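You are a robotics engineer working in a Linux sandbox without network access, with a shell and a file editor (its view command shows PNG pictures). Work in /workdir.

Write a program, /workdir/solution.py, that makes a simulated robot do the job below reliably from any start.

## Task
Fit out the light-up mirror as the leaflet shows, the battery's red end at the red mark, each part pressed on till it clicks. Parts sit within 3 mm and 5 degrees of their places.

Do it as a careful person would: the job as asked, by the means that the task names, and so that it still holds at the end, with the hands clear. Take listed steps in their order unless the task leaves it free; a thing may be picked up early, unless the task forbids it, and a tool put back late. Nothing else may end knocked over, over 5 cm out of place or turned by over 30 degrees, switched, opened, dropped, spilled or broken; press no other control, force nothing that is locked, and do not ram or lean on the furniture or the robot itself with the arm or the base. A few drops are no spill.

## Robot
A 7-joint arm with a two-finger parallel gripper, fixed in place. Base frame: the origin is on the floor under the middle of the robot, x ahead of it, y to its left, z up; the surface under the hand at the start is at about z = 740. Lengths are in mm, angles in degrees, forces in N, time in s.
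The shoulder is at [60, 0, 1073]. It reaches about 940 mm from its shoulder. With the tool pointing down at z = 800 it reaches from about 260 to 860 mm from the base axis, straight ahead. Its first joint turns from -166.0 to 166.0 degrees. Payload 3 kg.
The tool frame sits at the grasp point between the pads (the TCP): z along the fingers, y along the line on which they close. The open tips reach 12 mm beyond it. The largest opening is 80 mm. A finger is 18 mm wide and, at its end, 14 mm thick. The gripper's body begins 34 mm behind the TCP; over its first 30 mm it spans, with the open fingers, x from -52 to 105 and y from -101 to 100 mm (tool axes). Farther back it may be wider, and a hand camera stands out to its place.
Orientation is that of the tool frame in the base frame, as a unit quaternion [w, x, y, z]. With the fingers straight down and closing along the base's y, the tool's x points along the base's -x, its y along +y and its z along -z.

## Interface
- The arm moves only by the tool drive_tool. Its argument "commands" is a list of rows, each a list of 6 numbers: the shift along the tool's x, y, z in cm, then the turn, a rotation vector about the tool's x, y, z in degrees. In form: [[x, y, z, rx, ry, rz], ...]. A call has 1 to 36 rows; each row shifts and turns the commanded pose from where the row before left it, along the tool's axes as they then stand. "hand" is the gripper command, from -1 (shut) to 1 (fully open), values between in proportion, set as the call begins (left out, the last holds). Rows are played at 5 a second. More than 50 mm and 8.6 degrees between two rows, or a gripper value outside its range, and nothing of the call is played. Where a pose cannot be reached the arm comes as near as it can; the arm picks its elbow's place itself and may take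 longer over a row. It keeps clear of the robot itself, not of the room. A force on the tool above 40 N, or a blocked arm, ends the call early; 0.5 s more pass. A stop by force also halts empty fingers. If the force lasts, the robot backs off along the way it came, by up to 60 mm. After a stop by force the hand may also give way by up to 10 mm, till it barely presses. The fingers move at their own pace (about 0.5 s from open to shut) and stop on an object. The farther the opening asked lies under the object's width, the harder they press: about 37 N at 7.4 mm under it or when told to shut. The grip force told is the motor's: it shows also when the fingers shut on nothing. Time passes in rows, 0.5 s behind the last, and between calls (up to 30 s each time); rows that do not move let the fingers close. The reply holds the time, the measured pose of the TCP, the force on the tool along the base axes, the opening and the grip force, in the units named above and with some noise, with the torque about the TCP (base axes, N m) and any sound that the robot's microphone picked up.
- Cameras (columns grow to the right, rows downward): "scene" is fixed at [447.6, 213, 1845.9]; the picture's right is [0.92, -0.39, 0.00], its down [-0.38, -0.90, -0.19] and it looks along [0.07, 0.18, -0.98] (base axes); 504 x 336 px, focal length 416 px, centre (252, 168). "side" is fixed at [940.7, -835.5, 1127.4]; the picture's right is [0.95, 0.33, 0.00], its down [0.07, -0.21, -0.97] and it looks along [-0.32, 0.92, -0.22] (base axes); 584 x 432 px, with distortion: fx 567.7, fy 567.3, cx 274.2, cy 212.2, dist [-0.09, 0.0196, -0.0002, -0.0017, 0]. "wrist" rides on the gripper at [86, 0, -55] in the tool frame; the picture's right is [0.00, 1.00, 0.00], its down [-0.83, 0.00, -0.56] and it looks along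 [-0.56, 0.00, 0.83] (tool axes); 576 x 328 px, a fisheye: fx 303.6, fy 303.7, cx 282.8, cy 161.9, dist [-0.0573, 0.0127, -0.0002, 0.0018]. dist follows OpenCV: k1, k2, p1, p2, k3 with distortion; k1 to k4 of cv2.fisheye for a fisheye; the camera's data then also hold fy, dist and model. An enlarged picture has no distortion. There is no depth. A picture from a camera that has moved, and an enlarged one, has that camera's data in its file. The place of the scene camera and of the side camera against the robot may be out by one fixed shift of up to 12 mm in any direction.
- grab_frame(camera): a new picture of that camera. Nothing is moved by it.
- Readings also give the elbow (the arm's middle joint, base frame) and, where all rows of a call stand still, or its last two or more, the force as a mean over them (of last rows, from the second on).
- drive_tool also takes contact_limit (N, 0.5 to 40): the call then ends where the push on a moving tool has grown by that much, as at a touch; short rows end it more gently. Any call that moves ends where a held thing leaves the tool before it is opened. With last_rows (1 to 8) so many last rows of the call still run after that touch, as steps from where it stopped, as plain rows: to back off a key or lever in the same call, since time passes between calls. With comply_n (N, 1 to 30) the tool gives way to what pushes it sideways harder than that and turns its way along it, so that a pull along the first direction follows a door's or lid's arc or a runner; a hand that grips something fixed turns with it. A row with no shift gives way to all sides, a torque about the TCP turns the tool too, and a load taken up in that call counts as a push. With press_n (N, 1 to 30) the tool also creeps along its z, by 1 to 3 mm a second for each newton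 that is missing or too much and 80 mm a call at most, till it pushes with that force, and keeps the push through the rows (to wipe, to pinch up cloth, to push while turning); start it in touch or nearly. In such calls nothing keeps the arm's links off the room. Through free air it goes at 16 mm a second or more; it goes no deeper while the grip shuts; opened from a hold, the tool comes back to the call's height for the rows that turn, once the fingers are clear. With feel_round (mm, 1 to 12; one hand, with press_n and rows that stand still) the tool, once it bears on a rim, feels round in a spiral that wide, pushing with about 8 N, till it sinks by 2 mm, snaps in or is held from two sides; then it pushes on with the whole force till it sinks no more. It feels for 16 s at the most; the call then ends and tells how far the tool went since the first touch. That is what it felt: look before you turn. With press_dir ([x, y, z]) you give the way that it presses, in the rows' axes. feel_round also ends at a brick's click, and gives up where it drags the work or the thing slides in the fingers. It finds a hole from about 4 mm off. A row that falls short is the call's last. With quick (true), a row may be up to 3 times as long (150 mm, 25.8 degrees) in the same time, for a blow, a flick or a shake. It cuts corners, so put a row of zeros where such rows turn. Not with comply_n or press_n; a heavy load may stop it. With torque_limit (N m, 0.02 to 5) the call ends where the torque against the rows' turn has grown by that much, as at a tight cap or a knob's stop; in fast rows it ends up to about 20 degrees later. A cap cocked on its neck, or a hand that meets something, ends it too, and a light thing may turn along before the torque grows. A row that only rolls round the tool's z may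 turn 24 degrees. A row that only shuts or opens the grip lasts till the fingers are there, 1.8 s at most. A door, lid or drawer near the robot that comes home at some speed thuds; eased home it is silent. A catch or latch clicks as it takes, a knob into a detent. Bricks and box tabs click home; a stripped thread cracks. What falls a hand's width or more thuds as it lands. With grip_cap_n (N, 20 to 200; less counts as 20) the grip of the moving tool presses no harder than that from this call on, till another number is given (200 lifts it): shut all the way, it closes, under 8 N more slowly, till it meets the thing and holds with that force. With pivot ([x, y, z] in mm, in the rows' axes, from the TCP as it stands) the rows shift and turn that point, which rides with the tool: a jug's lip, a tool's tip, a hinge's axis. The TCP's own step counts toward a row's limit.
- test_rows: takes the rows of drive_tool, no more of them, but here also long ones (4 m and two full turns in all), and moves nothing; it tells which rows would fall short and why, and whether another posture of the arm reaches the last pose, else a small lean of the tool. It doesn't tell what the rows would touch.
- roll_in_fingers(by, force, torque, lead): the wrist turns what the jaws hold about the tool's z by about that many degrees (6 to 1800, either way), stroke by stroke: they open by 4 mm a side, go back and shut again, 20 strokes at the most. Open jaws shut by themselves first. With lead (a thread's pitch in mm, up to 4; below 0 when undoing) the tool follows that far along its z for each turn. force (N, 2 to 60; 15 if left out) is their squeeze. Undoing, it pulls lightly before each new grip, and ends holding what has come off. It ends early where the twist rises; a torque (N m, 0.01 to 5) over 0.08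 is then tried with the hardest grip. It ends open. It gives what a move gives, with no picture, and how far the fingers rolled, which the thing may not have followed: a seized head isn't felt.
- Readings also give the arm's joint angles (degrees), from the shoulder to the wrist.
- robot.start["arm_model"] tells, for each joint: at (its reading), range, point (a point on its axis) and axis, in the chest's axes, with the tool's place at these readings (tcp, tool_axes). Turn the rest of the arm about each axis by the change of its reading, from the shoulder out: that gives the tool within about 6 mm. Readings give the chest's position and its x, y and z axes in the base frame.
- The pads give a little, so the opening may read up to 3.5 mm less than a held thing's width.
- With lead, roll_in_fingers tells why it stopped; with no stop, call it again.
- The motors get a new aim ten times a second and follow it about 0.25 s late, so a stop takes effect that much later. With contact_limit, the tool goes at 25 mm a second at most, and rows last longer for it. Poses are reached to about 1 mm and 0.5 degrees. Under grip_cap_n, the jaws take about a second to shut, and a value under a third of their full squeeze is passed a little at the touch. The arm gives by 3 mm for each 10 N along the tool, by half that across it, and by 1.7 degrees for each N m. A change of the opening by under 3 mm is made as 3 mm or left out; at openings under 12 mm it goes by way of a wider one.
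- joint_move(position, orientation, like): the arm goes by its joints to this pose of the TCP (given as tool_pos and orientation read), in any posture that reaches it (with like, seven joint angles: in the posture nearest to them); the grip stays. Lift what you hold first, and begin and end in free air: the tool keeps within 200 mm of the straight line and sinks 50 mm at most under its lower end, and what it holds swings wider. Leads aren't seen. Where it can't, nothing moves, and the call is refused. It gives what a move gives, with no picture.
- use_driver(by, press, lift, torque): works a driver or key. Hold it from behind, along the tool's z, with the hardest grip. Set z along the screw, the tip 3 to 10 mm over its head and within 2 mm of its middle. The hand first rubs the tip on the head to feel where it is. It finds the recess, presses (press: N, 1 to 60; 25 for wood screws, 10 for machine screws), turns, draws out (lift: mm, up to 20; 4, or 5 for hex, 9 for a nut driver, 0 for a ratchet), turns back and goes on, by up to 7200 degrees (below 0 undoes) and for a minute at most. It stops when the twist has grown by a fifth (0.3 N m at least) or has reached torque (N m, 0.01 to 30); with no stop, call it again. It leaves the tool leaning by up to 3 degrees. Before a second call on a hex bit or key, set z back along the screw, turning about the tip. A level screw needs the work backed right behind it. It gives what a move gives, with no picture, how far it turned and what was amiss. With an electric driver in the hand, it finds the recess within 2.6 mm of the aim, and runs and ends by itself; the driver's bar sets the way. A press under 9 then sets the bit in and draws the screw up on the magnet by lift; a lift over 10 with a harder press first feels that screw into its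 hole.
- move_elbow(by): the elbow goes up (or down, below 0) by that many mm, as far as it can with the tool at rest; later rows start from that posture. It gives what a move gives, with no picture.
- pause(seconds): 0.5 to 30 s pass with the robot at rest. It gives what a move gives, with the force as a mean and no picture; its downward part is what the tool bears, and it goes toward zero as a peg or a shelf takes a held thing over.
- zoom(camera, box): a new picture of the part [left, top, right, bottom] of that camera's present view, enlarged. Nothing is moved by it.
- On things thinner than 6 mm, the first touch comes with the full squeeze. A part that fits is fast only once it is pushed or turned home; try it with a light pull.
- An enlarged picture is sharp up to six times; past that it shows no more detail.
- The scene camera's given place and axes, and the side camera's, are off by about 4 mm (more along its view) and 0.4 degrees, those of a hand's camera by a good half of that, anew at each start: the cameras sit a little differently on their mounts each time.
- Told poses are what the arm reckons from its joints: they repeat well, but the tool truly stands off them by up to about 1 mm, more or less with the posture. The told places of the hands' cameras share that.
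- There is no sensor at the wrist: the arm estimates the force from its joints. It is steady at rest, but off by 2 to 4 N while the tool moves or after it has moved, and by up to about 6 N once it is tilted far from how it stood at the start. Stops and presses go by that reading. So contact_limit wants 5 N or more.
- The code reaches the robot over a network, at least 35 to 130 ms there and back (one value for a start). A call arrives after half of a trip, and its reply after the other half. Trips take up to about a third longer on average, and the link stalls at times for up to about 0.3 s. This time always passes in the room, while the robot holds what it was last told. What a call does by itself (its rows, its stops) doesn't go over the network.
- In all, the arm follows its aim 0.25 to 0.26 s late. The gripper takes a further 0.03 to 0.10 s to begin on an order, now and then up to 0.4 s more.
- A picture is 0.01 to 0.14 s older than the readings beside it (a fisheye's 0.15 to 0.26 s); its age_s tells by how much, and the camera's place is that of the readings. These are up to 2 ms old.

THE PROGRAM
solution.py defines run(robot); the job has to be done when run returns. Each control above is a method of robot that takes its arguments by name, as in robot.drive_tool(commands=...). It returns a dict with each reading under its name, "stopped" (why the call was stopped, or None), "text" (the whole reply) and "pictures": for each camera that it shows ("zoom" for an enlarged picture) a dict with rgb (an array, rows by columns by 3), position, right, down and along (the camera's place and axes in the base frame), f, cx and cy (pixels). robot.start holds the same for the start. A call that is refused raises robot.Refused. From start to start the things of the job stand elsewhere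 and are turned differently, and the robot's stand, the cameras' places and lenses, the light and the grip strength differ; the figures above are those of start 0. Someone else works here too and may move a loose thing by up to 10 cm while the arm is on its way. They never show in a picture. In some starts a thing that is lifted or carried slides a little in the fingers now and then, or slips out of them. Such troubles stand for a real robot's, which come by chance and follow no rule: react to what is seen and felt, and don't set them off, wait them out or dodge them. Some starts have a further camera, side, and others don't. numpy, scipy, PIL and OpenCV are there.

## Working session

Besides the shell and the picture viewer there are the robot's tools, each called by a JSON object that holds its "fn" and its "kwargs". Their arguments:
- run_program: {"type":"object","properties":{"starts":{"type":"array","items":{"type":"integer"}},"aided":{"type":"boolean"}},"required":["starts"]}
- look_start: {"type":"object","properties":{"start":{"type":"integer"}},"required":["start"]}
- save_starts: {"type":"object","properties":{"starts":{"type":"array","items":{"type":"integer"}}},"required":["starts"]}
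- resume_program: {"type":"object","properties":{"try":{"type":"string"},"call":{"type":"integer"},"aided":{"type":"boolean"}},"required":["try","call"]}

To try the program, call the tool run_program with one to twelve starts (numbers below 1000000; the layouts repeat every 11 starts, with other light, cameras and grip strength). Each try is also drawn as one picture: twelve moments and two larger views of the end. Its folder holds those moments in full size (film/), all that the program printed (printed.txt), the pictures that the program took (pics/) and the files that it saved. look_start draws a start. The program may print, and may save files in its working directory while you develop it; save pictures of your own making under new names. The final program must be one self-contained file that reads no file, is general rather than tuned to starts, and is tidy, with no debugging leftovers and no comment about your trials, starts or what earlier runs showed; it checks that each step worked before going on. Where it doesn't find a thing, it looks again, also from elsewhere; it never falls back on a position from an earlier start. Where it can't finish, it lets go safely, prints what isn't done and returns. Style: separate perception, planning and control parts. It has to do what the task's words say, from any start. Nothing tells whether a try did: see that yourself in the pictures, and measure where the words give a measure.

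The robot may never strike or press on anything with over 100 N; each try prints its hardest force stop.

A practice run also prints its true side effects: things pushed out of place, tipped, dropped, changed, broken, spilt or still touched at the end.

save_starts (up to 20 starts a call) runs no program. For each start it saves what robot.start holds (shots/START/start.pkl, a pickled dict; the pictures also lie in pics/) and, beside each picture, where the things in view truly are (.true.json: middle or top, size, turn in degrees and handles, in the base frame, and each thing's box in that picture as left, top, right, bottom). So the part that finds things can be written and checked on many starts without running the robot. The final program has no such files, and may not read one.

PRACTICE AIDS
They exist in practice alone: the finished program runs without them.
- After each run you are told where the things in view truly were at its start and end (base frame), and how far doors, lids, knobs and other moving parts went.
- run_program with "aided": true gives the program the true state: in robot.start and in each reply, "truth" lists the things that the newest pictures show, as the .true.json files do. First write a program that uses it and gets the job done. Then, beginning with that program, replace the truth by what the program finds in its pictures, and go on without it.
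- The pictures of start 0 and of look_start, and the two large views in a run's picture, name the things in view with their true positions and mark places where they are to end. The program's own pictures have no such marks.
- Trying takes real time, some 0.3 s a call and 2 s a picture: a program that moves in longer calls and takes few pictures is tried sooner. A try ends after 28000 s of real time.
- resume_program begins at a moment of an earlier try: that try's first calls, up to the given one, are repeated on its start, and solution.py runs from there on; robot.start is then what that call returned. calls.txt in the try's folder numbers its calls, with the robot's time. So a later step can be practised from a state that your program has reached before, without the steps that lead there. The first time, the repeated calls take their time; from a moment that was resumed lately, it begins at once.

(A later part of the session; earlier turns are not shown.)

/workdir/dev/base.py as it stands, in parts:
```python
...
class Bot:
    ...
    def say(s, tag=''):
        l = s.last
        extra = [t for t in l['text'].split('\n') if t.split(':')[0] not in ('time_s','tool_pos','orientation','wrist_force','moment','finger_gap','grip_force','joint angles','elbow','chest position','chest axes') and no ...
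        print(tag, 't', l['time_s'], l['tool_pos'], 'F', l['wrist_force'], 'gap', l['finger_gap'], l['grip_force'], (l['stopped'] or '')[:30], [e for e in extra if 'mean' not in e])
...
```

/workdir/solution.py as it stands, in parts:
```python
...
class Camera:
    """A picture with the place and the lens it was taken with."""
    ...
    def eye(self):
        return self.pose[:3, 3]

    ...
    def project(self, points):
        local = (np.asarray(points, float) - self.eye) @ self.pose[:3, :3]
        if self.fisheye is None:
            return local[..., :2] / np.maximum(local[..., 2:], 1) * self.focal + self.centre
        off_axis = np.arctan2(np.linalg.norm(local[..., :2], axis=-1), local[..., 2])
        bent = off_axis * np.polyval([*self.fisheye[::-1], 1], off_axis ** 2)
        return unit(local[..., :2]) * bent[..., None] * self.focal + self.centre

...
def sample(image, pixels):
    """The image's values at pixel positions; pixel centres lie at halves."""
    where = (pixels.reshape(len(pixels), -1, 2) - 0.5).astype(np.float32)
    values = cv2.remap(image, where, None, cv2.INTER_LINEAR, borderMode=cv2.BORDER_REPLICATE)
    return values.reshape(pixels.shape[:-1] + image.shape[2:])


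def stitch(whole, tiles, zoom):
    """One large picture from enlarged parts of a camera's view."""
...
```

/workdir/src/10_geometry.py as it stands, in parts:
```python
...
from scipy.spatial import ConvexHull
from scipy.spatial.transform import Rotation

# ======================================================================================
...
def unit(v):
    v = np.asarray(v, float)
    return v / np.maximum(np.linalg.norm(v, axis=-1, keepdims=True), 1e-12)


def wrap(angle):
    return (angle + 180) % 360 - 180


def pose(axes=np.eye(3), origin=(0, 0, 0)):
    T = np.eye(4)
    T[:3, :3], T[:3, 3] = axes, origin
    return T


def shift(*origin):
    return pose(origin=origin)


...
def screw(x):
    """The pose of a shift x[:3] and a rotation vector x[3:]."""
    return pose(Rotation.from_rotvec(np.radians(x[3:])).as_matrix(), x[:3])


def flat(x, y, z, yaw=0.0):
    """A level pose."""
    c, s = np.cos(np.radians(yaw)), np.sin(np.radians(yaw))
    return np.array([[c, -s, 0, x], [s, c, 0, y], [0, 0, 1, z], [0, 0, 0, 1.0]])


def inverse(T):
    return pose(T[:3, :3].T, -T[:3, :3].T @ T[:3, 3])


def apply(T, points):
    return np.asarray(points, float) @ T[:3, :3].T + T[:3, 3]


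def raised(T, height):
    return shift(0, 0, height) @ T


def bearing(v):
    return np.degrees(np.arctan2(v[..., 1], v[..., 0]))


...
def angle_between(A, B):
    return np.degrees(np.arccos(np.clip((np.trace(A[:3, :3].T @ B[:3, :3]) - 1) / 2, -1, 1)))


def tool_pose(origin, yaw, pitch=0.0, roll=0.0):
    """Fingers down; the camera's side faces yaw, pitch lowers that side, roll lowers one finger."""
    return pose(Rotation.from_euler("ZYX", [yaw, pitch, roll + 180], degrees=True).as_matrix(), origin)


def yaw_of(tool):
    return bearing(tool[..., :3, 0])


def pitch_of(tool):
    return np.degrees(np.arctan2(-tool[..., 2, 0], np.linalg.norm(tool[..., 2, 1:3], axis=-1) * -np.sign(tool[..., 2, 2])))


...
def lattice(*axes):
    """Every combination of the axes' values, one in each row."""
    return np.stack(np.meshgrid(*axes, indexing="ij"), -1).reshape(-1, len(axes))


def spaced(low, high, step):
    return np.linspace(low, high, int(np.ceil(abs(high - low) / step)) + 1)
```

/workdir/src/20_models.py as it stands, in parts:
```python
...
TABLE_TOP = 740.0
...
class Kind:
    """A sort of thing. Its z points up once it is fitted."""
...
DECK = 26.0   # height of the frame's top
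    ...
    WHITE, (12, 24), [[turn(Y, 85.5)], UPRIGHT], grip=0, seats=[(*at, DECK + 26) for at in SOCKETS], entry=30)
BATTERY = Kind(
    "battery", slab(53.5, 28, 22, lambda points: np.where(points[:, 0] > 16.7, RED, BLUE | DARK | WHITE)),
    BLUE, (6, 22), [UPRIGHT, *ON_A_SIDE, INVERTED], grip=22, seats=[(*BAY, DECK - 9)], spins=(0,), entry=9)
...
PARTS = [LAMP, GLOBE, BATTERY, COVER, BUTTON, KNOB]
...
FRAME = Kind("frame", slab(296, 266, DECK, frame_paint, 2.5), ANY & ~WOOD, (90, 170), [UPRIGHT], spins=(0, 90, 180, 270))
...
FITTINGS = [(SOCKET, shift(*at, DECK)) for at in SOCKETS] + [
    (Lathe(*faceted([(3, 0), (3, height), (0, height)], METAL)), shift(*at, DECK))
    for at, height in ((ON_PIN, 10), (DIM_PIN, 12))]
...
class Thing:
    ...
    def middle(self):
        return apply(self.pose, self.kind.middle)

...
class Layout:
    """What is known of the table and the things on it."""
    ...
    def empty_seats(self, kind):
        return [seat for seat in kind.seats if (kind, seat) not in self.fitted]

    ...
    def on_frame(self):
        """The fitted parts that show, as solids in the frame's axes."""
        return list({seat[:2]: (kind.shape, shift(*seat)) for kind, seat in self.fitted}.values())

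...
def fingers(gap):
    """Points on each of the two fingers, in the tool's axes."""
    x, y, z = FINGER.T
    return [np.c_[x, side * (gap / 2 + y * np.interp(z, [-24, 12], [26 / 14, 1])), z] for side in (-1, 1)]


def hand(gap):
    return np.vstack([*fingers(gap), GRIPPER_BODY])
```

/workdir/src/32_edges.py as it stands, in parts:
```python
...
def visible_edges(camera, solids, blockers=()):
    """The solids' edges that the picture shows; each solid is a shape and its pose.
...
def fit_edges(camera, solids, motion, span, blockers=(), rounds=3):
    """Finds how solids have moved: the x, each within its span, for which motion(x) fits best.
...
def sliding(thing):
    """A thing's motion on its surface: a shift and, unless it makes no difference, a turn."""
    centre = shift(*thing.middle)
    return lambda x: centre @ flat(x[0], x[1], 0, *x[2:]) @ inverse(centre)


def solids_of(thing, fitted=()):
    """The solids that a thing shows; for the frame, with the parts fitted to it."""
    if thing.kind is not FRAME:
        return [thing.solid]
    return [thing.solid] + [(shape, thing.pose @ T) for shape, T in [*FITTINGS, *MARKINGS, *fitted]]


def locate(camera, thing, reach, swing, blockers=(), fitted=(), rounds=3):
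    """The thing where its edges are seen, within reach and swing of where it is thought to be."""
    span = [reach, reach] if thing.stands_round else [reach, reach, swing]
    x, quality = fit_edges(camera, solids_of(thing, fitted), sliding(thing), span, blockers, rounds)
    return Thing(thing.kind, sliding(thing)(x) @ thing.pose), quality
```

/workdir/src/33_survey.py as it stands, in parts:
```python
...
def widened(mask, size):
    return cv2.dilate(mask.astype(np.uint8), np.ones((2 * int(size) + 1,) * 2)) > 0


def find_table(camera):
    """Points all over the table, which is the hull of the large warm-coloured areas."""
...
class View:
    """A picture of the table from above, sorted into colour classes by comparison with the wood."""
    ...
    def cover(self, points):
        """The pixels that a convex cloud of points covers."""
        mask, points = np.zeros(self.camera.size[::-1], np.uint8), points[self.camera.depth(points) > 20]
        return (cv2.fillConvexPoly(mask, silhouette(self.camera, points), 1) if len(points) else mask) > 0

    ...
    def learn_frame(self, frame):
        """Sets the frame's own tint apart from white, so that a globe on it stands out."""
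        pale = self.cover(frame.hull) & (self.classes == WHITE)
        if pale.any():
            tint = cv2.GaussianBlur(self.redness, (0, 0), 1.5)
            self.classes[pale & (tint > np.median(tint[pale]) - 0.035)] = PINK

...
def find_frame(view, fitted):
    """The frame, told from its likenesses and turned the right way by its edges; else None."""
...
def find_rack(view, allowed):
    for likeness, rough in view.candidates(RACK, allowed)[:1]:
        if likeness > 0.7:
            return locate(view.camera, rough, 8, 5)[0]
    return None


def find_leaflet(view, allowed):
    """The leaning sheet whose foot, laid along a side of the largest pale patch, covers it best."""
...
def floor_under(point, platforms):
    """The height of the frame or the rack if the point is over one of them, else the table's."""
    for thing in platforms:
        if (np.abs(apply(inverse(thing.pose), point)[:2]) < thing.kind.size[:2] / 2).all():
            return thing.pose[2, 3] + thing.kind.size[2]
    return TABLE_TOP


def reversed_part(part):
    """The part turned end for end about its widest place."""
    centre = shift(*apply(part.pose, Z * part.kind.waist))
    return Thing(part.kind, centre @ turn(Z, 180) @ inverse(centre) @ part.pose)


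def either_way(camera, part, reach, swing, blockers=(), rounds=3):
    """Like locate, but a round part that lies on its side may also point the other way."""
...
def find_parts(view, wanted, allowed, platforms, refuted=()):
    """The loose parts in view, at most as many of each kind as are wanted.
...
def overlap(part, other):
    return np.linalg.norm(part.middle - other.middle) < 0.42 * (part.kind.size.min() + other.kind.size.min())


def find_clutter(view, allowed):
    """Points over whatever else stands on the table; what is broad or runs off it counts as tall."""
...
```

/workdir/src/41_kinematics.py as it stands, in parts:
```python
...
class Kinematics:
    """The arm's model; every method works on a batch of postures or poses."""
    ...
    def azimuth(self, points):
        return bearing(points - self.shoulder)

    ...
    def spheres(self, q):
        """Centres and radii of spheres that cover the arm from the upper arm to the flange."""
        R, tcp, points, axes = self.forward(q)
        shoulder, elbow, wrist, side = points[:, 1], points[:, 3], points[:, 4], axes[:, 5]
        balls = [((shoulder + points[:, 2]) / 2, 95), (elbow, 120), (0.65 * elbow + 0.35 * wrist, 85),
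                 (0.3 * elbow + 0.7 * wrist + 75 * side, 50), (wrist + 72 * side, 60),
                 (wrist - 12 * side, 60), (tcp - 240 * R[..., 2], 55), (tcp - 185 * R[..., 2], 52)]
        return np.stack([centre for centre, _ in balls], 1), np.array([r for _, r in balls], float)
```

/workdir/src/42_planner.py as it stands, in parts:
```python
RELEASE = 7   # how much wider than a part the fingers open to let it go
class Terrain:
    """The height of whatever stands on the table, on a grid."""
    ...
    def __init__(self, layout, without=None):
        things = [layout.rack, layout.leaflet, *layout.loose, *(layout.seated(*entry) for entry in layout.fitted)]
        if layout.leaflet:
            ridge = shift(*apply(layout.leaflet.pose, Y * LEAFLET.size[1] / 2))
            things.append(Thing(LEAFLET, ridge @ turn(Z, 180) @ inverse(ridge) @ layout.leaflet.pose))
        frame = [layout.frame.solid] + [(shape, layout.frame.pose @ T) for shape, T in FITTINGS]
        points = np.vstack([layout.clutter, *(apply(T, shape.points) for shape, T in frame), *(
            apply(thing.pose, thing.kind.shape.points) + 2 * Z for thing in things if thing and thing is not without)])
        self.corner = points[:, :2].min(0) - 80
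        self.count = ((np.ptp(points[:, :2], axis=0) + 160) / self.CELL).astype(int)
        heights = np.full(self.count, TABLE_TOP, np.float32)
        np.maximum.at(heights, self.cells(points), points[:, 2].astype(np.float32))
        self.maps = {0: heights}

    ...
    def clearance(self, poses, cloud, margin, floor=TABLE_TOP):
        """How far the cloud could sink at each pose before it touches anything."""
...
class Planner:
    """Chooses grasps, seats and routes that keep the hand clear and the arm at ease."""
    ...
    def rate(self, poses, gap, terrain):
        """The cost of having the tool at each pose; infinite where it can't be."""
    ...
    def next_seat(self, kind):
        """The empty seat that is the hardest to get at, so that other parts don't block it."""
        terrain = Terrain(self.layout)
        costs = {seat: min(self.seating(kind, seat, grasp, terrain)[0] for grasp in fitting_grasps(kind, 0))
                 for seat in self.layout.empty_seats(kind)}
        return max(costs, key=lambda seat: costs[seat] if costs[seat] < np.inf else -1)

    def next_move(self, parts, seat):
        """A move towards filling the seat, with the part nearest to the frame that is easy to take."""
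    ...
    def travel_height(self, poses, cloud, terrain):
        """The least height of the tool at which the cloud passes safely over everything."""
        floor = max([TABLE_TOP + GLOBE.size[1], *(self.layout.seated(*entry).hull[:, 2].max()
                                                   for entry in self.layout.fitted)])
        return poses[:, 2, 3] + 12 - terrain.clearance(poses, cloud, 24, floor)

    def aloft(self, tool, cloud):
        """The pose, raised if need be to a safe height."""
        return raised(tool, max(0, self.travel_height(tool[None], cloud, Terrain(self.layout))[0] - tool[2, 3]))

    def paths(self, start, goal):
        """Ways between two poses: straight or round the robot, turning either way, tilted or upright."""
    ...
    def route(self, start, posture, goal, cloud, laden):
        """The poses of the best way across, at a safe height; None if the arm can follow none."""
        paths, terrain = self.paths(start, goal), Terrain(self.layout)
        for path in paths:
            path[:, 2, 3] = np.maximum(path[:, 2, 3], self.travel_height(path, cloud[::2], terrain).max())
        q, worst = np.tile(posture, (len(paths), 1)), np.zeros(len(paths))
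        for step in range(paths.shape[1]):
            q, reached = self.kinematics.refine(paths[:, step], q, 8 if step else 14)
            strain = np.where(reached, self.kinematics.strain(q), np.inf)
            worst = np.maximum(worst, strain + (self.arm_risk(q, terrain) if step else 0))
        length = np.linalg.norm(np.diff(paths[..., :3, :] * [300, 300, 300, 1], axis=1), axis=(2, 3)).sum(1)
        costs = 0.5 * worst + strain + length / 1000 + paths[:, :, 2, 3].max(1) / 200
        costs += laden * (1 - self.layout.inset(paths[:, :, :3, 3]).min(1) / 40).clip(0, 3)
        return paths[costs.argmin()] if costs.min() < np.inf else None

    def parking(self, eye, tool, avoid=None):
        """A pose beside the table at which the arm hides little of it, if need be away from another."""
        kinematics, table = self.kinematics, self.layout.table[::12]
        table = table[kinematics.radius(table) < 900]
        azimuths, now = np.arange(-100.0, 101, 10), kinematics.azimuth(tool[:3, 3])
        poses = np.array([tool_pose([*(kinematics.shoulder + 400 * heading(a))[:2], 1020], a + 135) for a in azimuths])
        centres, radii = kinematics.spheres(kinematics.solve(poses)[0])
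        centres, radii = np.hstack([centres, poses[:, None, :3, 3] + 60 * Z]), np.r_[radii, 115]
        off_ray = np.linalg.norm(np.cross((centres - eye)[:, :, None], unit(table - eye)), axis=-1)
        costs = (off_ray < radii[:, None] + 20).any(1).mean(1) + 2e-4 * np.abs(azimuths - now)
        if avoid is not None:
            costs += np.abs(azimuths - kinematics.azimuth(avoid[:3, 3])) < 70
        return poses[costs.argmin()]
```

```bash
cd /workdir && python - <<'EOF'
def sub(f, a, b, n=1):
    s=open(f).read(); assert a in s, (f,a); open(f,'w').write(s.replace(a,b,n))
sub('src/10_geometry.py','import Rotation\n','import Rotation, Slerp\n')
sub('src/20_models.py','BATTERY = Kind(','GLOBE.rests[0][2, 3] -= 0.9   # it lies on a facet\nBATTERY = Kind(')
p='src/42_planner.py'
sub(p,'''        frame = [layout.frame.solid] + [(shape, layout.frame.pose @ T) for shape, T in FITTINGS]
        points = np.vstack([layout.clutter, *(''','''        frame = solids_of(layout.frame) if layout.frame else []
        points = np.vstack([layout.table[:1], layout.clutter, *(''')
sub(p,'''        paths, terrain = self.paths(start, goal), Terrain(self.layout)
''','''        paths, terrain = self.paths(start, goal), Terrain(self.layout)
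        near = np.linalg.norm(goal[:3, 3] - start[:3, 3]) < 100 and angle_between(start, goal) < 25
        if near and terrain.clearance(paths[0], cloud, 6).min() > 5:
            return paths[0]
''')
sub(p,'''    def parking(''','''    def vantage(self, target, distance, mount, pitch, yaws):
        """The easiest pose, of those with these yaws, from which the hand's camera faces the target."""
        poses = []
        for yaw in yaws:
            tool = tool_pose(target, yaw, pitch)
            camera = tool @ mount
            poses.append(shift(*target - distance * camera[:3, 2] - camera[:3, 3]) @ tool)
        terrain, poses = Terrain(self.layout), np.array(poses)
        lifts = (self.travel_height(poses, hand(80), terrain) - poses[:, 2, 3]).clip(0)
        poses[:, 2, 3] += lifts
        costs = self.rate(poses, 80, terrain) + lifts / 30 + np.abs(wrap(yaws - np.median(yaws))) / 200
        return poses[costs.argmin()] if costs.min() < np.inf else None

    def parking(''')
sub('src/41_kinematics.py','''        return np.stack([centre for centre, _ in balls], 1), np.array([r for _, r in balls], float)
''','''        return np.stack([centre for centre, _ in balls], 1), np.array([r for _, r in balls], float)

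    def links(self, q):
        """Convex clouds of points round the arm's links in one posture."""
        centres, radii = self.spheres(q[None])
        balls = centres[0][:, None] + 1.15 * radii[:, None, None] * unit(lattice(*[[-1, -0.4, 0.4, 1]] * 3))
        return [np.vstack(pair) for pair in zip(balls, balls[1:])]
''')
EOF
cat >> src/33_survey.py <<'EOF'


def sight_parts(view, layout, refuted):
    """The loose parts that a view shows; the frame and the rack are searched for those still missing."""
    platforms = [thing for thing in (layout.frame, layout.rack) if thing]
    view.learn_frame(layout.frame)
    allowed = view.clear & ~view.cover(layout.leaflet.hull) if layout.leaflet else view.clear
    raised_area = np.any([view.cover(thing.hull) for thing in platforms], 0)
    wanted = {kind: len(layout.empty_seats(kind)) for kind in PARTS}
    for shape, T in FITTINGS + layout.on_frame():
        allowed = allowed & ~view.cover(apply(layout.frame.pose @ T, shape.hull))
    parts = find_parts(view, wanted, allowed & ~raised_area, platforms, refuted)
    for part in parts:
        wanted[part.kind] -= 1
    more = find_parts(view, wanted, allowed & raised_area, platforms, refuted)
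    return parts + [part for part in more if not any(overlap(part, other) for other in parts)]


def read_layout(view, layout, refuted):
    """Brings the layout up to date with a view of the whole table; False if it shows no frame."""
    frame = find_frame(view, layout.on_frame())
    if frame is None:
        return False
    if layout.frame is None or np.abs(frame.hull - layout.frame.hull).max() > 3:
        layout.frame = frame
    allowed = view.clear & ~view.cover(frame.hull)
    layout.leaflet = find_leaflet(view, allowed) or layout.leaflet
    layout.rack = find_rack(view, allowed) or layout.rack
    layout.loose = sight_parts(view, layout, refuted)
    for thing in (layout.leaflet, layout.rack, *layout.loose, *(layout.seated(*entry) for entry in layout.fitted)):
        allowed = allowed & ~view.cover(thing.hull) if thing else allowed
    layout.clutter = find_clutter(view, ~widened(~allowed, 3 * view.scale))
    return True
EOF
cat > src/34_closeups.py <<'EOF'
def about(point, motion):
    """The motion, with its turns taken about the point."""
    return lambda x: shift(*point) @ motion(x) @ shift(*-point)


def red_end_ahead(camera, battery):
    """Whether the battery's red end is where its pose has it."""
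    ends = battery.middle + np.outer([22, -22], battery.pose[:3, 0]) + 10 * Z
    red, _, blue = sample(camera.tone, camera.project(ends[:, None] + lattice(*[[-2, 0, 2]] * 2, [0]))).mean(1).T
    return red[0] / (blue[0] + 8) > red[1] / (blue[1] + 8)


def examine(camera, part, blockers):
    """The part as a close picture shows it, however it lies, and how well the picture bears that out."""
    kind, tried = part.kind, [either_way(camera, part, 9, 25, blockers)]
    if tried[0][1] < 0.7:
        spot = [*part.middle[:2], (part.pose @ inverse(kind.rests[part.rest]))[2, 3]]
        for rest in kind.rests[:3]:
            yaws = [0] if Thing(kind, rest).stands_round else range(0, 360 if len(kind.spins) > 2 else 180, 45)
            for yaw in yaws:
                other, quality = locate(camera, Thing(kind, flat(*spot, yaw) @ rest), 12, 25, blockers)
                tried.append((other, quality - 0.03 - 0.04 * (other.rest > 0)))
    found, quality = max(tried, key=lambda entry: entry[1])
    if kind is BATTERY and not red_end_ahead(camera, found):
        found = reversed_part(found)
    return found, quality


def track_frame(camera, layout, near, blockers):
    """The frame's pose as seen from close by, most exact near a point, and the fit's quality."""
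    motion = about(near, lambda x: flat(*x))
    x, quality = fit_edges(camera, solids_of(layout.frame, layout.on_frame()), motion, [5, 5, 2, 1.5], blockers)
    return motion(x) @ layout.frame.pose, quality


def track_held(camera, part, tool, gap):
    """Where a part sits between the pads, along which it can slide and turn, and the fit's quality."""
    centre = pose(tool[:3, :3], part.middle)

    def motion(x):
        return centre @ screw([x[0], 0, x[1], 0, x[2], 0]) @ inverse(centre)

    x, quality = fit_edges(camera, [part.solid], motion, [6, 6, 15], [apply(tool, finger) for finger in fingers(gap)])
    return motion(x) @ part.pose, quality


def frame_marks(camera, frame, blockers):
    """Points of the frame, in its own axes, and the pixels at which a picture shows them; else None."""
    rough, _ = locate(camera, frame, 25, 4, blockers, rounds=4)
    motion = about(rough.middle, screw)
    x, quality = fit_edges(camera, solids_of(rough), motion, [2, 2, 4, 0.7, 0.7, 0.5], blockers, rounds=2)
    seen = Thing(FRAME, motion(x) @ rough.pose)
    points = visible_edges(camera, solids_of(seen), blockers)[0][::12]
    return (apply(inverse(seen.pose), points), camera.project(points)) if quality > 0.45 else None


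def solve_mounting(sightings, frame, mount):
    """The error in the hand camera's told place, the frame, and the worst picture's misfit in pixels.

    Each sighting holds the tool's pose, the camera, and the frame's marks with their pixels.
    """
    def unpack(x):
        return mount @ screw(x[:6]) @ inverse(mount), sliding(frame)(x[6:]) @ frame.pose

    def misses(x):
        error, T = unpack(x)
        return [camera.project(apply(tool @ inverse(error) @ inverse(tool) @ T, points)) - pixels
                for tool, camera, points, pixels in sightings]

    def residuals(x):
        return np.r_[np.concatenate([miss.ravel() / len(miss) ** 0.5 for miss in misses(x)]), x[:3] / 6, x[3:6]]

    x = optimize.least_squares(residuals, np.zeros(9)).x
    error, T = unpack(x)
    return error, Thing(FRAME, T), max(np.sqrt((miss ** 2).mean()) for miss in misses(x))


def solve_scene(camera, frame, rough):
    """The change of the scene camera's pose that makes it see the frame where that truly is."""
    motion = about(rough.middle, lambda x: flat(*x))
    x, _ = fit_edges(camera, solids_of(rough), motion, [6, 6, 18, 1], rounds=4)
    return frame.pose @ inverse(motion(x) @ rough.pose)
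EOF
cat > src/51_arm.py <<'EOF'
# ======================================================================================
# Control
# ======================================================================================


class Setback(Exception):
    """A step did not work; the job takes stock and tries again."""


class DeadEnd(Exception):
    """The job can't be finished."""


STILL = [0.0] * 6


def rows_along(poses, pace):
    """Even rows for drive_tool through the poses, each at most pace mm long."""
    poses = np.asarray(poses)
    rotations, places = Rotation.from_matrix(poses[:, :3, :3]), poses[:, :3, 3]
    turns = np.degrees((rotations[:-1].inv() * rotations[1:]).magnitude())
    effort = np.r_[0, np.cumsum(np.maximum(np.linalg.norm(np.diff(places, axis=0), axis=1) / pace, turns / 8) + 1e-6)]
    at = spaced(0, effort[-1], 1)
    rotations, places = Slerp(effort, rotations)(at), np.stack([np.interp(at, effort, line) for line in places.T], 1)
    back = rotations[:-1].inv()
    return np.c_[back.apply(np.diff(places, axis=0)) / 10, (back * rotations[1:]).as_rotvec(degrees=True)].tolist()


class Arm:
    """Moves the tool and the fingers, always from where they were last measured."""

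    def __init__(self, robot):
        self.robot, self.state = robot, robot.start
        self.clicks = 0

    @property
    def tool(self):
        w, x, y, z = self.state["orientation"]
        return pose(Rotation.from_quat([x, y, z, w]).as_matrix(), self.state["tool_pos"])

    @property
    def posture(self):
        return np.radians(self.state["joint angles"])

    @property
    def gap(self):
        return self.state["finger_gap"]

    def drive(self, rows, **options):
        """Plays the rows; False if they were cut short."""
        for first in range(0, len(rows), 36):
            try:
                self.state = self.robot.drive_tool(commands=rows[first:first + 36], **options)
            except self.robot.Refused as refusal:
                raise Setback(f"a move was refused: {refusal}") from None
            self.clicks += "snap" in str(self.state.get("heard"))
            if self.state["stopped"]:
                return False
        return True

    def follow(self, path, goal, pace):
        """Straight up to the path, along it, and straight down to the goal."""
        rows = []
        for leg in ([self.tool, path[0]], path, [path[-1], goal]):
            rows += rows_along(leg, pace) + [STILL]
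        if not self.drive([row for i, row in enumerate(rows) if i and np.abs([row, rows[i - 1]]).max() > 1e-4
                           or not i] + [STILL]):
            raise Setback(f"the move ended early: {self.state['stopped']}")

    def settle(self, goal, pace=15):
        """A short straight move, repeated until the tool stands at the goal."""
        for _ in range(3):
            if np.linalg.norm(self.tool[:3, 3] - goal[:3, 3]) < 0.45 and angle_between(self.tool, goal) < 0.4:
                return
            if not self.drive(rows_along([self.tool, goal], pace) + [STILL] * 2):
                raise Setback(f"the move ended early: {self.state['stopped']}")

    def rise(self, height):
        return self.drive(rows_along([self.tool, raised(self.tool, height)], 15))

    def lower(self, goal, limit, pace):
        """Towards the goal until the push has grown by the limit; returns the height left."""
        self.drive(rows_along([self.tool, goal], pace), contact_limit=limit)
        return self.tool[2, 3] - goal[2, 3]

    def push(self, limit, pace):
        """Straight down, far enough for the arm's give to build up the push."""
        self.lower(raised(self.tool, -4 - 0.35 * limit), limit, pace)

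    def feel_round(self):
        self.drive([STILL] * 10, press_n=9, feel_round=4, press_dir=(-self.tool[2, :3]).tolist())

    def set_gap(self, gap):
        self.drive([STILL] * 3, hand=float(np.clip(gap / 40 - 1, -1, 1)))

    def holds(self, grasp):
        return grasp.width - 4 < self.gap < grasp.span + 1.5


class Eyes:
    """Takes pictures and puts right the errors in the cameras' told places."""

    def __init__(self, robot, arm):
        self.robot, self.arm = robot, arm
        self.scene, self.lens = (Camera(robot.start["pictures"][name]) for name in ("scene", "wrist"))
        self.mount = inverse(arm.tool) @ self.lens.pose
        self.scene_error = self.wrist_error = np.eye(4)

    def zoom(self, name, corner, size):
        box = [float(edge) for edge in (*corner, *(corner + size))]
        return Camera(self.robot.zoom(camera=name, box=box)["pictures"]["zoom"])

    def overview(self):
        """The scene camera's whole view, and the same three times as large."""
        whole = Camera(self.robot.grab_frame(camera="scene")["pictures"]["scene"])
        size = np.floor(whole.size / 2.9)
        tiles = [self.zoom("scene", step * (whole.size - size), size) for step in lattice(*[[0, 0.5, 1]] * 2)]
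        large = stitch(whole, tiles, 3)
        whole.pose = large.pose = self.scene_error @ whole.pose
        return whole, large

    def close_up(self, target, field):
        """A picture by the hand's camera that spans about so many mm at the target."""
        tool, lens = self.arm.tool, self.lens
        lens.pose = tool @ self.mount
        side = int(min(field * lens.focal[0] / np.linalg.norm(target - lens.eye), lens.size.min()))
        camera = self.zoom("wrist", np.clip(lens.project(target) - side / 2, 0, lens.size - side), side)
        camera.pose = tool @ self.wrist_error @ inverse(tool) @ camera.pose
        return camera

    def finger_blockers(self):
        return [apply(self.arm.tool, finger) for finger in fingers(self.arm.gap)]
EOF
cat > src/60_job.py <<'EOF'
# ======================================================================================
# The job
# ======================================================================================


class Job:
    def __init__(self, robot):
        self.arm = Arm(robot)
        self.eyes = Eyes(robot, self.arm)
        self.layout = Layout(find_table(self.eyes.scene))
        self.kinematics = Kinematics(robot.start)
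        self.planner = Planner(self.kinematics, self.layout)
        self.calibrated = False
        self.carrying = None   # the move under way while a part is in the hand
        self.refuted = []

    def run(self):
        for kind in PARTS:
            while self.layout.empty_seats(kind):
                self.persist(kind)

    def persist(self, kind):
        """Fits one more part of the kind, taking stock after each setback."""
        for attempt in range(8):
            try:
                if attempt or not self.calibrated:
                    self.let_go()
                    self.take_stock()
                return self.fit_one(kind)
            except Setback as setback:
                print(f"{kind.name}: {setback}")
        raise DeadEnd(f"no {kind.name} would go on")

    # Getting about

    def go(self, goal, pace=45):
        """Moves the tool to the goal, clear of everything known."""
        cloud = hand(self.arm.gap)
        if self.carrying:
            hull = self.carrying.part.kind.shape.hull
            cloud = np.vstack([cloud, apply(inverse(self.carrying.grasp.hold), hull[::len(hull) // 100 + 1])])
        path = self.planner.route(self.arm.tool, self.arm.posture, goal, cloud, bool(self.carrying))
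        if path is not None:
            self.arm.follow(path, goal, pace)
        if np.linalg.norm(self.arm.tool[:3, 3] - goal[:3, 3]) > 12 or angle_between(self.arm.tool, goal) > 5:
            self.planner.barred.append(goal)
            raise Setback("the arm did not get there")

    def park(self, elsewhere=False):
        self.go(self.planner.parking(self.eyes.scene.eye, self.arm.tool, self.arm.tool if elsewhere else None))

    def let_go(self):
        """Lays down what the hand holds and lifts the hand clear."""
        move = self.carrying
        if move and self.arm.holds(move.grasp):
            self.lay_down(replace(move, put=move.pick))
        self.carrying = None
        self.arm.rise(self.planner.aloft(self.arm.tool, hand(self.arm.gap))[2, 3] - self.arm.tool[2, 3])

    # Looking

    def survey(self, elsewhere=False):
        """Reads the layout from the scene camera; returns the picture, or None if it shows no frame."""
        self.park(elsewhere)
        whole, large = self.eyes.overview()
        self.layout.table = find_table(whole)
        arm = [*self.kinematics.links(self.arm.posture), apply(self.arm.tool, hand(80))]
        return large if read_layout(View(large, self.layout.table, arm), self.layout, self.refuted) else None

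    def take_stock(self):
        picture = self.survey() or self.survey(elsewhere=True)
        if picture is None:
            raise Setback("the frame is not to be seen")
        if not self.calibrated:
            self.calibrate(picture)

    def calibrate(self, overview):
        """Finds both cameras' errors from pictures of the frame taken all round it."""
        rough, sightings = self.layout.frame, []
        facing = self.kinematics.azimuth(rough.middle) + 180
        self.arm.set_gap(80)
        for swing, pitch, distance in ((-110, 0, 250), (-55, -30, 300), (0, 0, 230), (55, -30, 300), (110, 0, 250)):
            yaws = facing + swing + np.arange(-20, 21, 10)
            tool = self.planner.vantage(rough.middle + DECK / 2 * Z, distance, self.eyes.mount, pitch, yaws)
            if tool is not None:
                self.go(tool)
                camera = self.eyes.close_up(rough.middle, 400)
                marks = frame_marks(camera, rough, self.eyes.finger_blockers())
                sightings += [(self.arm.tool, camera, *marks)] if marks else []
        if len(sightings) < 3:
            raise Setback("the frame is not where it was seen")
        error, frame, misfit = solve_mounting(sightings, rough, self.eyes.mount)
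        if misfit > 3:
            raise Setback("the pictures of the frame disagree")
        self.eyes.wrist_error, self.layout.frame, self.calibrated = error, frame, True
        self.eyes.scene_error = solve_scene(overview, frame, rough)
        overview.pose = self.eyes.scene_error @ overview.pose
        self.layout.table = apply(self.eyes.scene_error, self.layout.table) * [1, 1, 0] + TABLE_TOP * Z
        read_layout(View(overview, self.layout.table), self.layout, self.refuted)

    def inspect(self, move):
        """Looks at the part from just behind the grasp and returns it as it truly lies."""
        self.arm.set_gap(move.gap + 12)
        self.go(self.planner.aloft(raised(move.pick @ shift(0, 0, -45), 15), hand(move.gap + 12)))
        camera = self.eyes.close_up(move.part.middle, 55 + move.part.kind.size.max())
        part, quality = examine(camera, move.part, self.eyes.finger_blockers())
        self.layout.loose.remove(move.part)
        if quality < 0.45:
            self.refuted.append(move.part)
            raise Setback("the part is not where it was seen")
        self.layout.loose.append(part)
        return part

    # Handling parts

    def fit_one(self, kind):
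        parts = [part for part in self.layout.loose if part.kind is kind]
        if not parts:
            raise Setback("none is to be seen")
        seat = self.planner.next_seat(kind)
        for _ in range(5):
            move = self.confirmed_move(parts, seat)
            self.pick(move)
            if move.seat:
                return self.fit(move)
            parts = [self.lay_down(move)]
        raise Setback("no good grasp came of laying it down")

    def confirmed_move(self, parts, seat):
        """The next move, planned anew on a close look at its part until the two agree."""
        looked = None
        for _ in range(4):
            move = self.planner.next_move(parts, seat)
            if move is None:
                raise Setback("there is no way to take it")
            if looked and np.linalg.norm(move.part.middle - looked.part.middle) < 8 and (
                    move.seat is None or angle_between(move.pick, looked.pick) < 35):
                break
            looked, parts = move, [self.inspect(move)]
        return self.planner.next_move(parts, seat) if move is looked else move

    def pick(self, move):
        above = raised(move.pick, 14 + move.part.hull[:, 2].max() - apply(move.pick, fingers(0)[0])[:, 2].min())
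        self.go(above)
        self.arm.set_gap(move.gap)
        self.arm.settle(above)
        if self.arm.lower(move.pick, 8, 5) > 2.5:
            self.planner.barred.append(move.pick)
            raise Setback("the hand met something on its way down")
        hold = inverse(move.part.pose) @ self.arm.tool
        self.arm.set_gap(0)
        if not self.arm.holds(move.grasp):
            self.arm.set_gap(move.gap)
            raise Setback("the fingers did not close on the part")
        hold = self.squared(hold, move.grasp.hold)
        move.put, move.grasp = move.put @ inverse(move.grasp.hold) @ hold, replace(move.grasp, hold=hold)
        self.carrying = move
        self.layout.loose.remove(move.part)

    @staticmethod
    def squared(hold, planned):
        """The hold after the pads have centred the part and turned it flat against themselves."""
        offset = inverse(planned) @ hold
        return planned @ screw([offset[0, 3], 0, offset[2, 3], 0, np.degrees(np.arcsin(offset[0, 2])), 0])

    def lay_down(self, move):
        """Sets the part down at the move's end and returns it."""
        self.go(raised(move.put, 22), 35)
        self.arm.lower(move.put, 7, 4)
        if not self.arm.holds(move.grasp):
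            raise Setback("the part slipped out")
        part = Thing(move.part.kind, self.arm.tool @ inverse(move.grasp.hold))
        lying = part.kind.rests[part.rest]
        footing = move.put @ inverse(move.grasp.hold) @ inverse(lying)
        part.pose = level(part, lying, floor_under(part.middle, [self.layout.frame]))
        self.arm.set_gap(move.gap)
        self.carrying = None
        self.layout.loose.append(part)
        return part

    def fit(self, move):
        kind, arm = move.part.kind, self.arm
        seated = self.layout.seated(kind, move.seat)
        self.go(raised(move.put, kind.entry + 12), 35)
        held = Thing(kind, arm.tool @ inverse(move.grasp.hold))
        camera = self.eyes.close_up(seated.middle, 400)
        frame, quality = track_frame(camera, self.layout, seated.middle, [*self.eyes.finger_blockers(), held.hull])
        if quality < 0.3:
            raise Setback("the frame is not where it was")
        track_held(self.eyes.close_up(held.middle, 45 + kind.size.max()), held, arm.tool, arm.gap)
        goal = frame @ inverse(self.layout.frame.pose) @ move.put
        clicks = arm.clicks
        self.insert(kind, goal)
        arm.push(30, 0.7)
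        arm.rise(max(0.0, 0.2 * arm.state["wrist_force"][2] - 1))
        arm.set_gap(move.grasp.width + RELEASE)
        self.carrying = None
        arm.rise(30)
        if arm.clicks == clicks:
            self.poke(seated)
        self.layout.fitted.append((kind, move.seat))

    def insert(self, kind, goal):
        """Brings the held part down into its seat, up to where it has to be pressed."""
        arm = self.arm
        arm.settle(raised(goal, kind.entry + 4))
        arm.lower(raised(goal, -1), 7, 2)
        for remedy in (lambda: arm.push(15, 1), arm.feel_round, lambda: arm.push(15, 1)):
            if arm.tool[2, 3] - goal[2, 3] > 4:
                remedy()
        if arm.tool[2, 3] - goal[2, 3] > 4:
            raise Setback("it did not go into its seat")

    def poke(self, part):
        """Presses a part home with the shut fingertips."""
        top = np.r_[part.middle[:2], part.hull[:, 2].max() + 12]
        poses = [tool_pose(top, yaw) for yaw in range(0, 360, 15)]
        goal = poses[self.planner.rate(poses, 0, Terrain(self.layout)).argmin()]
        self.layout.loose.append(part)
        self.go(raised(goal, 25))
        self.layout.loose.remove(part)
        clicks = self.arm.clicks
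        self.arm.set_gap(0)
        self.arm.lower(raised(goal, -2), 7, 3)
        self.arm.push(34, 0.7)
        self.arm.rise(30)
        if self.arm.clicks == clicks:
            print("no click on poking")


def level(part, lying, floor):
    """The pose of a part that has come to rest on a floor."""
    footing = part.pose @ inverse(lying)
    axis = part.pose[:3, 2] if part.kind.round and not part.stands_round else footing[:3, 0]
    return flat(*part.middle[:2], floor, bearing(axis)) @ lying


def run(robot):
    job = Job(robot)
    try:
        job.run()
    except DeadEnd as reason:
        print(f"Stopped: {reason}.")
    job.let_go()
    job.park()
EOF
cat > dev/hooks.py <<'EOF'


# ---- development hooks ----
import pickle, time, traceback
_LOG, _J = [], {}
def _t(): return _J['job'].arm.state.get('time_s')
def _r(v, n=1): return np.round(np.asarray(v, float), n).tolist()
def _keep(tag, camera, **kw):
    job = _J['job']
    _LOG.append(dict(tag=tag, t=_t(), jpg=cv2.imencode('.jpg', camera.rgb[..., ::-1], [cv2.IMWRITE_JPEG_QUALITY, 96])[1], pose=camera.pose.copy(), focal=camera.focal, centre=camera.centre,
                     tool=job.arm.tool, gap=job.arm.gap, frame=None if job.layout.frame is None else job.layout.frame.pose.copy(), fitted=[(k.name, s) for k, s in job.layout.fitted], **kw))
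    return len(_LOG) - 1
def _wrap(name, after):
    f = globals()[name]
    def g(*a, **k):
        r = f(*a, **k); after(r, *a, **k); return r
    globals()[name] = g
def _delta(A, B, axes, at):
    D = A @ inverse(B)
    return _r((apply(D, at) - at) @ axes), _r(Rotation.from_matrix(D[:3, :3]).as_rotvec(degrees=True) @ axes)
_wrap('examine', lambda r, c, p, b, *a: print('  #%d examine' % _keep('examine', c, kind=p.kind.name, prior=p.pose, found=r[0].pose, q=r[1]), p.kind.name, r[0].rest, _r(r[0].middle[:2]), 'moved', _r(r[0].middle - p.middle), round(angle_between(p.pose, r[0].pose)), 'q%.2f' % r[1]))
def _lvl(): return flat(0, 0, 0, yaw_of(_J['job'].arm.tool))[:3, :3]
_wrap('track_frame', lambda r, c, l, n, b, *a: print('  #%d frame' % _keep('frame', c, near=n, blockers=b, found=r[0], q=r[1]), *_delta(r[0], l.frame.pose, _lvl(), n), 'q%.2f' % r[1]))
_wrap('track_held', lambda r, c, p, tool, gap, *a: print('  #%d held' % _keep('held', c, kind=p.kind.name, prior=p.pose, found=r[0], q=r[1]), *_delta(r[0], p.pose, _lvl(), p.middle), 'q%.2f' % r[1]))
_wrap('frame_marks', lambda r, c, f, b: print('  #%d marks' % _keep('marks', c, blockers=b), r is not None))
_wrap('solve_mounting', lambda r, *a: print('  mount', _r(r[0][:3, 3], 2), _r(Rotation.from_matrix(r[0][:3, :3]).as_rotvec(degrees=True), 2), 'frame', _r(r[1].middle), round(yaw_of(r[1].pose), 2), 'misfit %.2f' % r[2]))
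_wrap('solve_scene', lambda r, c, f, g: print('  scene', *_delta(r, np.eye(4), np.eye(3), f.middle)))
_wrap('read_layout', lambda r, v, l, *a: print('  #%d survey' % _keep('survey', v.camera, table=l.table, things=[(t.kind.name, t.pose) for t in (l.frame, l.leaflet, l.rack, *l.loose) if t]), r, [sum(p.kind is k for p in l.loose) for k in PARTS], 'odd', [(p.kind.name, p.rest) for p in l.loose if p.rest], _r(l.frame.middle) if l.frame else None))
def _method(cls, name, before=None, after=None):
    f = getattr(cls, name)
    def g(self, *a, **k):
        if before: before(self, *a, **k)
        r = f(self, *a, **k)
        if after: after(self, r, *a, **k)
        return r
    setattr(cls, name, g)
def _drove(self, r, rows, **o):
    s = self.state; goal = _J.get('goal')
    if s['stopped'] or s.get('heard') or 'feel_round' in o or (goal is not None and 'contact_limit' in o):
        where = _r((self.tool[:3, 3] - goal[:3, 3]) @ _lvl()) if goal is not None else s['tool_pos']
        stop = s['stopped'] or ''
        print('    ', {k: v for k, v in o.items() if k != 'press_dir'}, where, 'F', s['wrist_force'], 'gap', s['finger_gap'], s.get('heard') or '', 'stop' if 'contact_limit' in o and 'force' in stop else stop[:200])
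_method(Arm, 'drive', after=_drove)
_method(Job, '__init__', before=lambda self, robot: _J.update(job=self))
_method(Job, 'pick', before=lambda self, m: (_J.update(goal=None), print('t%.0f pick' % _t(), m.part.kind.name, _r(m.part.middle[:2], 0), 'pitch %.0f gap %.0f cost %.1f ->' % (pitch_of(m.pick), m.gap, m.cost), m.seat or _r(m.put[:2, 3], 0))), after=lambda self, r, m: print('   gap', self.arm.gap, self.arm.state['grip_force']))
_method(Job, 'insert', before=lambda self, k, g, *a: _J.update(goal=g))
_method(Job, 'fit', after=lambda self, r, m: _J.update(goal=None))
_method(Job, 'poke', before=lambda self, *a: print('  POKE'))
_run = run
def run(robot):
    t0 = time.time(); c0 = time.process_time()
    try:
        _run(robot)
    except Exception:
        traceback.print_exc(); print(traceback.format_exc())
    finally:
        pickle.dump(_LOG, open('log.pkl', 'wb'))
        print('\n' * 60 + 'END fitted', len(_J['job'].layout.fitted), 'sim %.0f real %.0f cpu %.0f' % (_t(), time.time() - t0, time.process_time() - c0))
EOF
cat > build.sh <<'EOF'
#!/bin/bash
cd /workdir && python - "$@" <<'PY'
import glob,sys
s='\n\n\n'.join(open(f).read().strip('\n') for f in sorted(glob.glob('src/*.py')))+'\n'
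for f in sys.argv[1:]: s+=open('dev/'+f).read()
open('solution.py','w').write(s); compile(s,'solution.py','exec'); print(len(s.splitlines()),'lines')
PY
EOF
chmod +x build.sh && ./build.sh hooks.py && python -c "import solution"
```

```text
1706 lines
```

{"fn": "run_program", "kwargs": {"starts": [0]}}

```text
start 0: the program ran to its end; ended at 596 s after 364 calls; force stops 0; side effects: none; picture: runs/019_start0/film.png
truly, at the start (base frame, mm): mirror frame middle [490.0, 362.0, 759.0], turned -45.0 degrees; plug-in lamp middle [826.0, 284.0, 748.0], turned -123.0 degrees; frosted globe middle [182.0, 628.0, 758.0], turned -36.0 degrees; plug-in lamp middle [799.0, 314.0, 748.0], turned 9.0 degrees; frosted globe middle [448.0, 645.0, 758.0], turned -162.0 degrees; plug-in lamp middle [789.0, 258.0, 748.0], turned 116.0 degrees; frosted globe middle [424.0, 569.0, 758.0], turned -65.0 degrees; plug-in lamp middle [875.0, 145.0, 748.0], turned 33.0 degrees; frosted globe middle [264.0, 482.0, 758.0], turned 39.0 degrees; plug-in lamp middle [628.0, 143.0, 748.0], turned -24.0 degrees; frosted globe middle [118.0, 519.0, 758.0], turned -45.0 degrees; plug-in lamp middle [756.0, 383.0, 748.0], turned -46.0 degrees; frosted globe middle [525.0, 593.0, 758.0], turned 107.0 degrees; plug-in lamp middle [800.0, 0.0, 748.0], turned -99.0 degrees; frosted globe middle [347.0, 595.0, 758.0], turned -106.0 degrees; plug-in lamp middle [886.0, 214.0, 748.0], turned 39.0 degrees
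truly, at the end (base frame, mm): mirror frame middle [491.0, 362.0, 759.0], turned -45.0 degrees; plug-in lamp middle [481.0, 515.0, 782.0], turned -16.0 degrees; frosted globe middle [182.0, 628.0, 758.0], turned -36.0 degrees; plug-in lamp middle [589.0, 404.0, 782.0], turned 2.0 degrees; frosted globe middle [448.0, 645.0, 758.0], turned -162.0 degrees; plug-in lamp middle [789.0, 258.0, 748.0], turned 116.0 degrees; frosted globe middle [424.0, 569.0, 758.0], turned -65.0 degrees; plug-in lamp middle [535.0, 460.0, 782.0], turned -24.0 degrees; frosted globe middle [264.0, 482.0, 758.0], turned 39.0 degrees; plug-in lamp middle [643.0, 349.0, 782.0], turned -14.0 degrees; frosted globe middle [118.0, 519.0, 758.0], turned -45.0 degrees; plug-in lamp middle [376.0, 412.0, 782.0], turned -17.0 degrees; frosted globe middle [525.0, 593.0, 758.0], turned 107.0 degrees; plug-in lamp middle [539.0, 247.0, 782.0], turned -136.0 degrees; frosted globe middle [347.0, 595.0, 758.0], turned -106.0 degrees; plug-in lamp middle [429.0, 463.0, 782.0], turned 30.0 degrees
-0.1, 0.6, -0.3] [0.0, 0.0, -0.0] q0.84
  #26 held [0.5, 0.0, -0.1] [0.0, -0.3, 0.0] q0.70
     {'contact_limit': 7} [0.0, -0.2, 1.7] F [-3.2, 2.9, 0.3] gap 14.4  stop
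     {'contact_limit': 30} [0.9, -0.2, -1.5] F [-5.3, -3.3, 23.9] gap 14.7 snap 
  #27 examine lamp 0 [800.4, 0.4] moved [0.8, 0.3, 0.0] 10 q0.80
t375 pick lamp [800.0, 0.0] pitch -0 gap 29 cost 2.6 -> [750.0, -53.0]
lamp: the fingers did not close on the part
  #28 survey True [3, 8, 1, 1, 1, 1] odd [] [490.4, 361.2, 753.0]
  #29 examine lamp 0 [739.5, -18.2] moved [0.2, -0.2, 0.0] 1 q0.79
t406 pick lamp [740.0, -18.0] pitch -0 gap 29 cost 2.5 -> [750.0, -53.0]
   gap 14.4 36.7
  #30 examine lamp 0 [753.0, -49.9] moved [2.7, -0.2, 0.0] 0 q0.99
t431 pick lamp [753.0, -50.0] pitch -50 gap 29 cost 1.4 -> (116, -46, 38.0)
   gap 14.4 37.1
  #31 frame [-0.9, 1.0, 0.0] [0.0, 0.0, 0.0] q0.83
  #32 held [0.7, -0.0, 0.1] [0.0, 0.3, 0.0] q0.69
     {'contact_limit': 7} [-0.1, -0.3, 1.6] F [-2.2, 1.3, 1.0] gap 14.4  stop
     {'contact_limit': 30} [1.2, -0.3, -1.9] F [-6.5, -4.0, 27.3] gap 14.4 snap 
  #33 examine lamp 0 [885.3, 214.1] moved [-0.3, 0.3, 0.0] 0 q0.89
t469 pick lamp [885.0, 214.0] pitch -30 gap 35 cost 5.7 -> [749.0, -55.0]
   gap 14.4 37.0
  #34 examine lamp 0 [753.3, -49.8] moved [3.8, 0.5, 0.0] 25 q0.96
t498 pick lamp [753.0, -50.0] pitch -50 gap 29 cost 1.6 -> (-116, 27, 38.0)
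   gap 14.7 36.8
  #35 frame [-0.3, 0.9, -0.1] [0.0, 0.0, 0.1] q0.79
  #36 held [0.5, 0.0, -0.3] [0.0, -0.0, 0.0] q0.82
     {'contact_limit': 7} [0.7, -0.0, 1.4] F [-1.4, 0.5, 3.9] gap 14.7  
     {'contact_limit': 30} [1.5, -0.3, -3.1] F [-3.0, -4.5, 25.3] gap 14.7 snap 
lamp: there is no way to take it
  #37 survey True [1, 8, 1, 1, 1, 1] odd [] [490.4, 361.2, 753.0]
lamp: there is no way to take it
  #38 survey True [1, 8, 1, 1, 1, 1] odd [] [490.4, 361.2, 753.0]
lamp: there is no way to take it
  #39 survey True [1, 8, 1, 1, 1, 1] odd [] [490.4, 361.2, 753.0]
lamp: there is no way to take it
  #40 survey True [1, 8, 1, 1, 1, 1] odd [] [490.4, 361.2, 753.0]
lamp: there is no way to take it
  #41 survey True [1, 8, 1, 1, 1, 1] odd [] [490.4, 361.2, 753.0]
lamp: there is no way to take it
  #42 survey True [1, 8, 1, 1, 1, 1] odd [] [490.4, 361.2, 753.0]
lamp: there is no way to take it
  #43 survey True [1, 8, 1, 1, 1, 1] odd [] [490.4, 361.2, 753.0]
lamp: there is no way to take it
Stopped: no lamp would go on.




























































END fitted 7 sim 596 real 655 cpu 78
```

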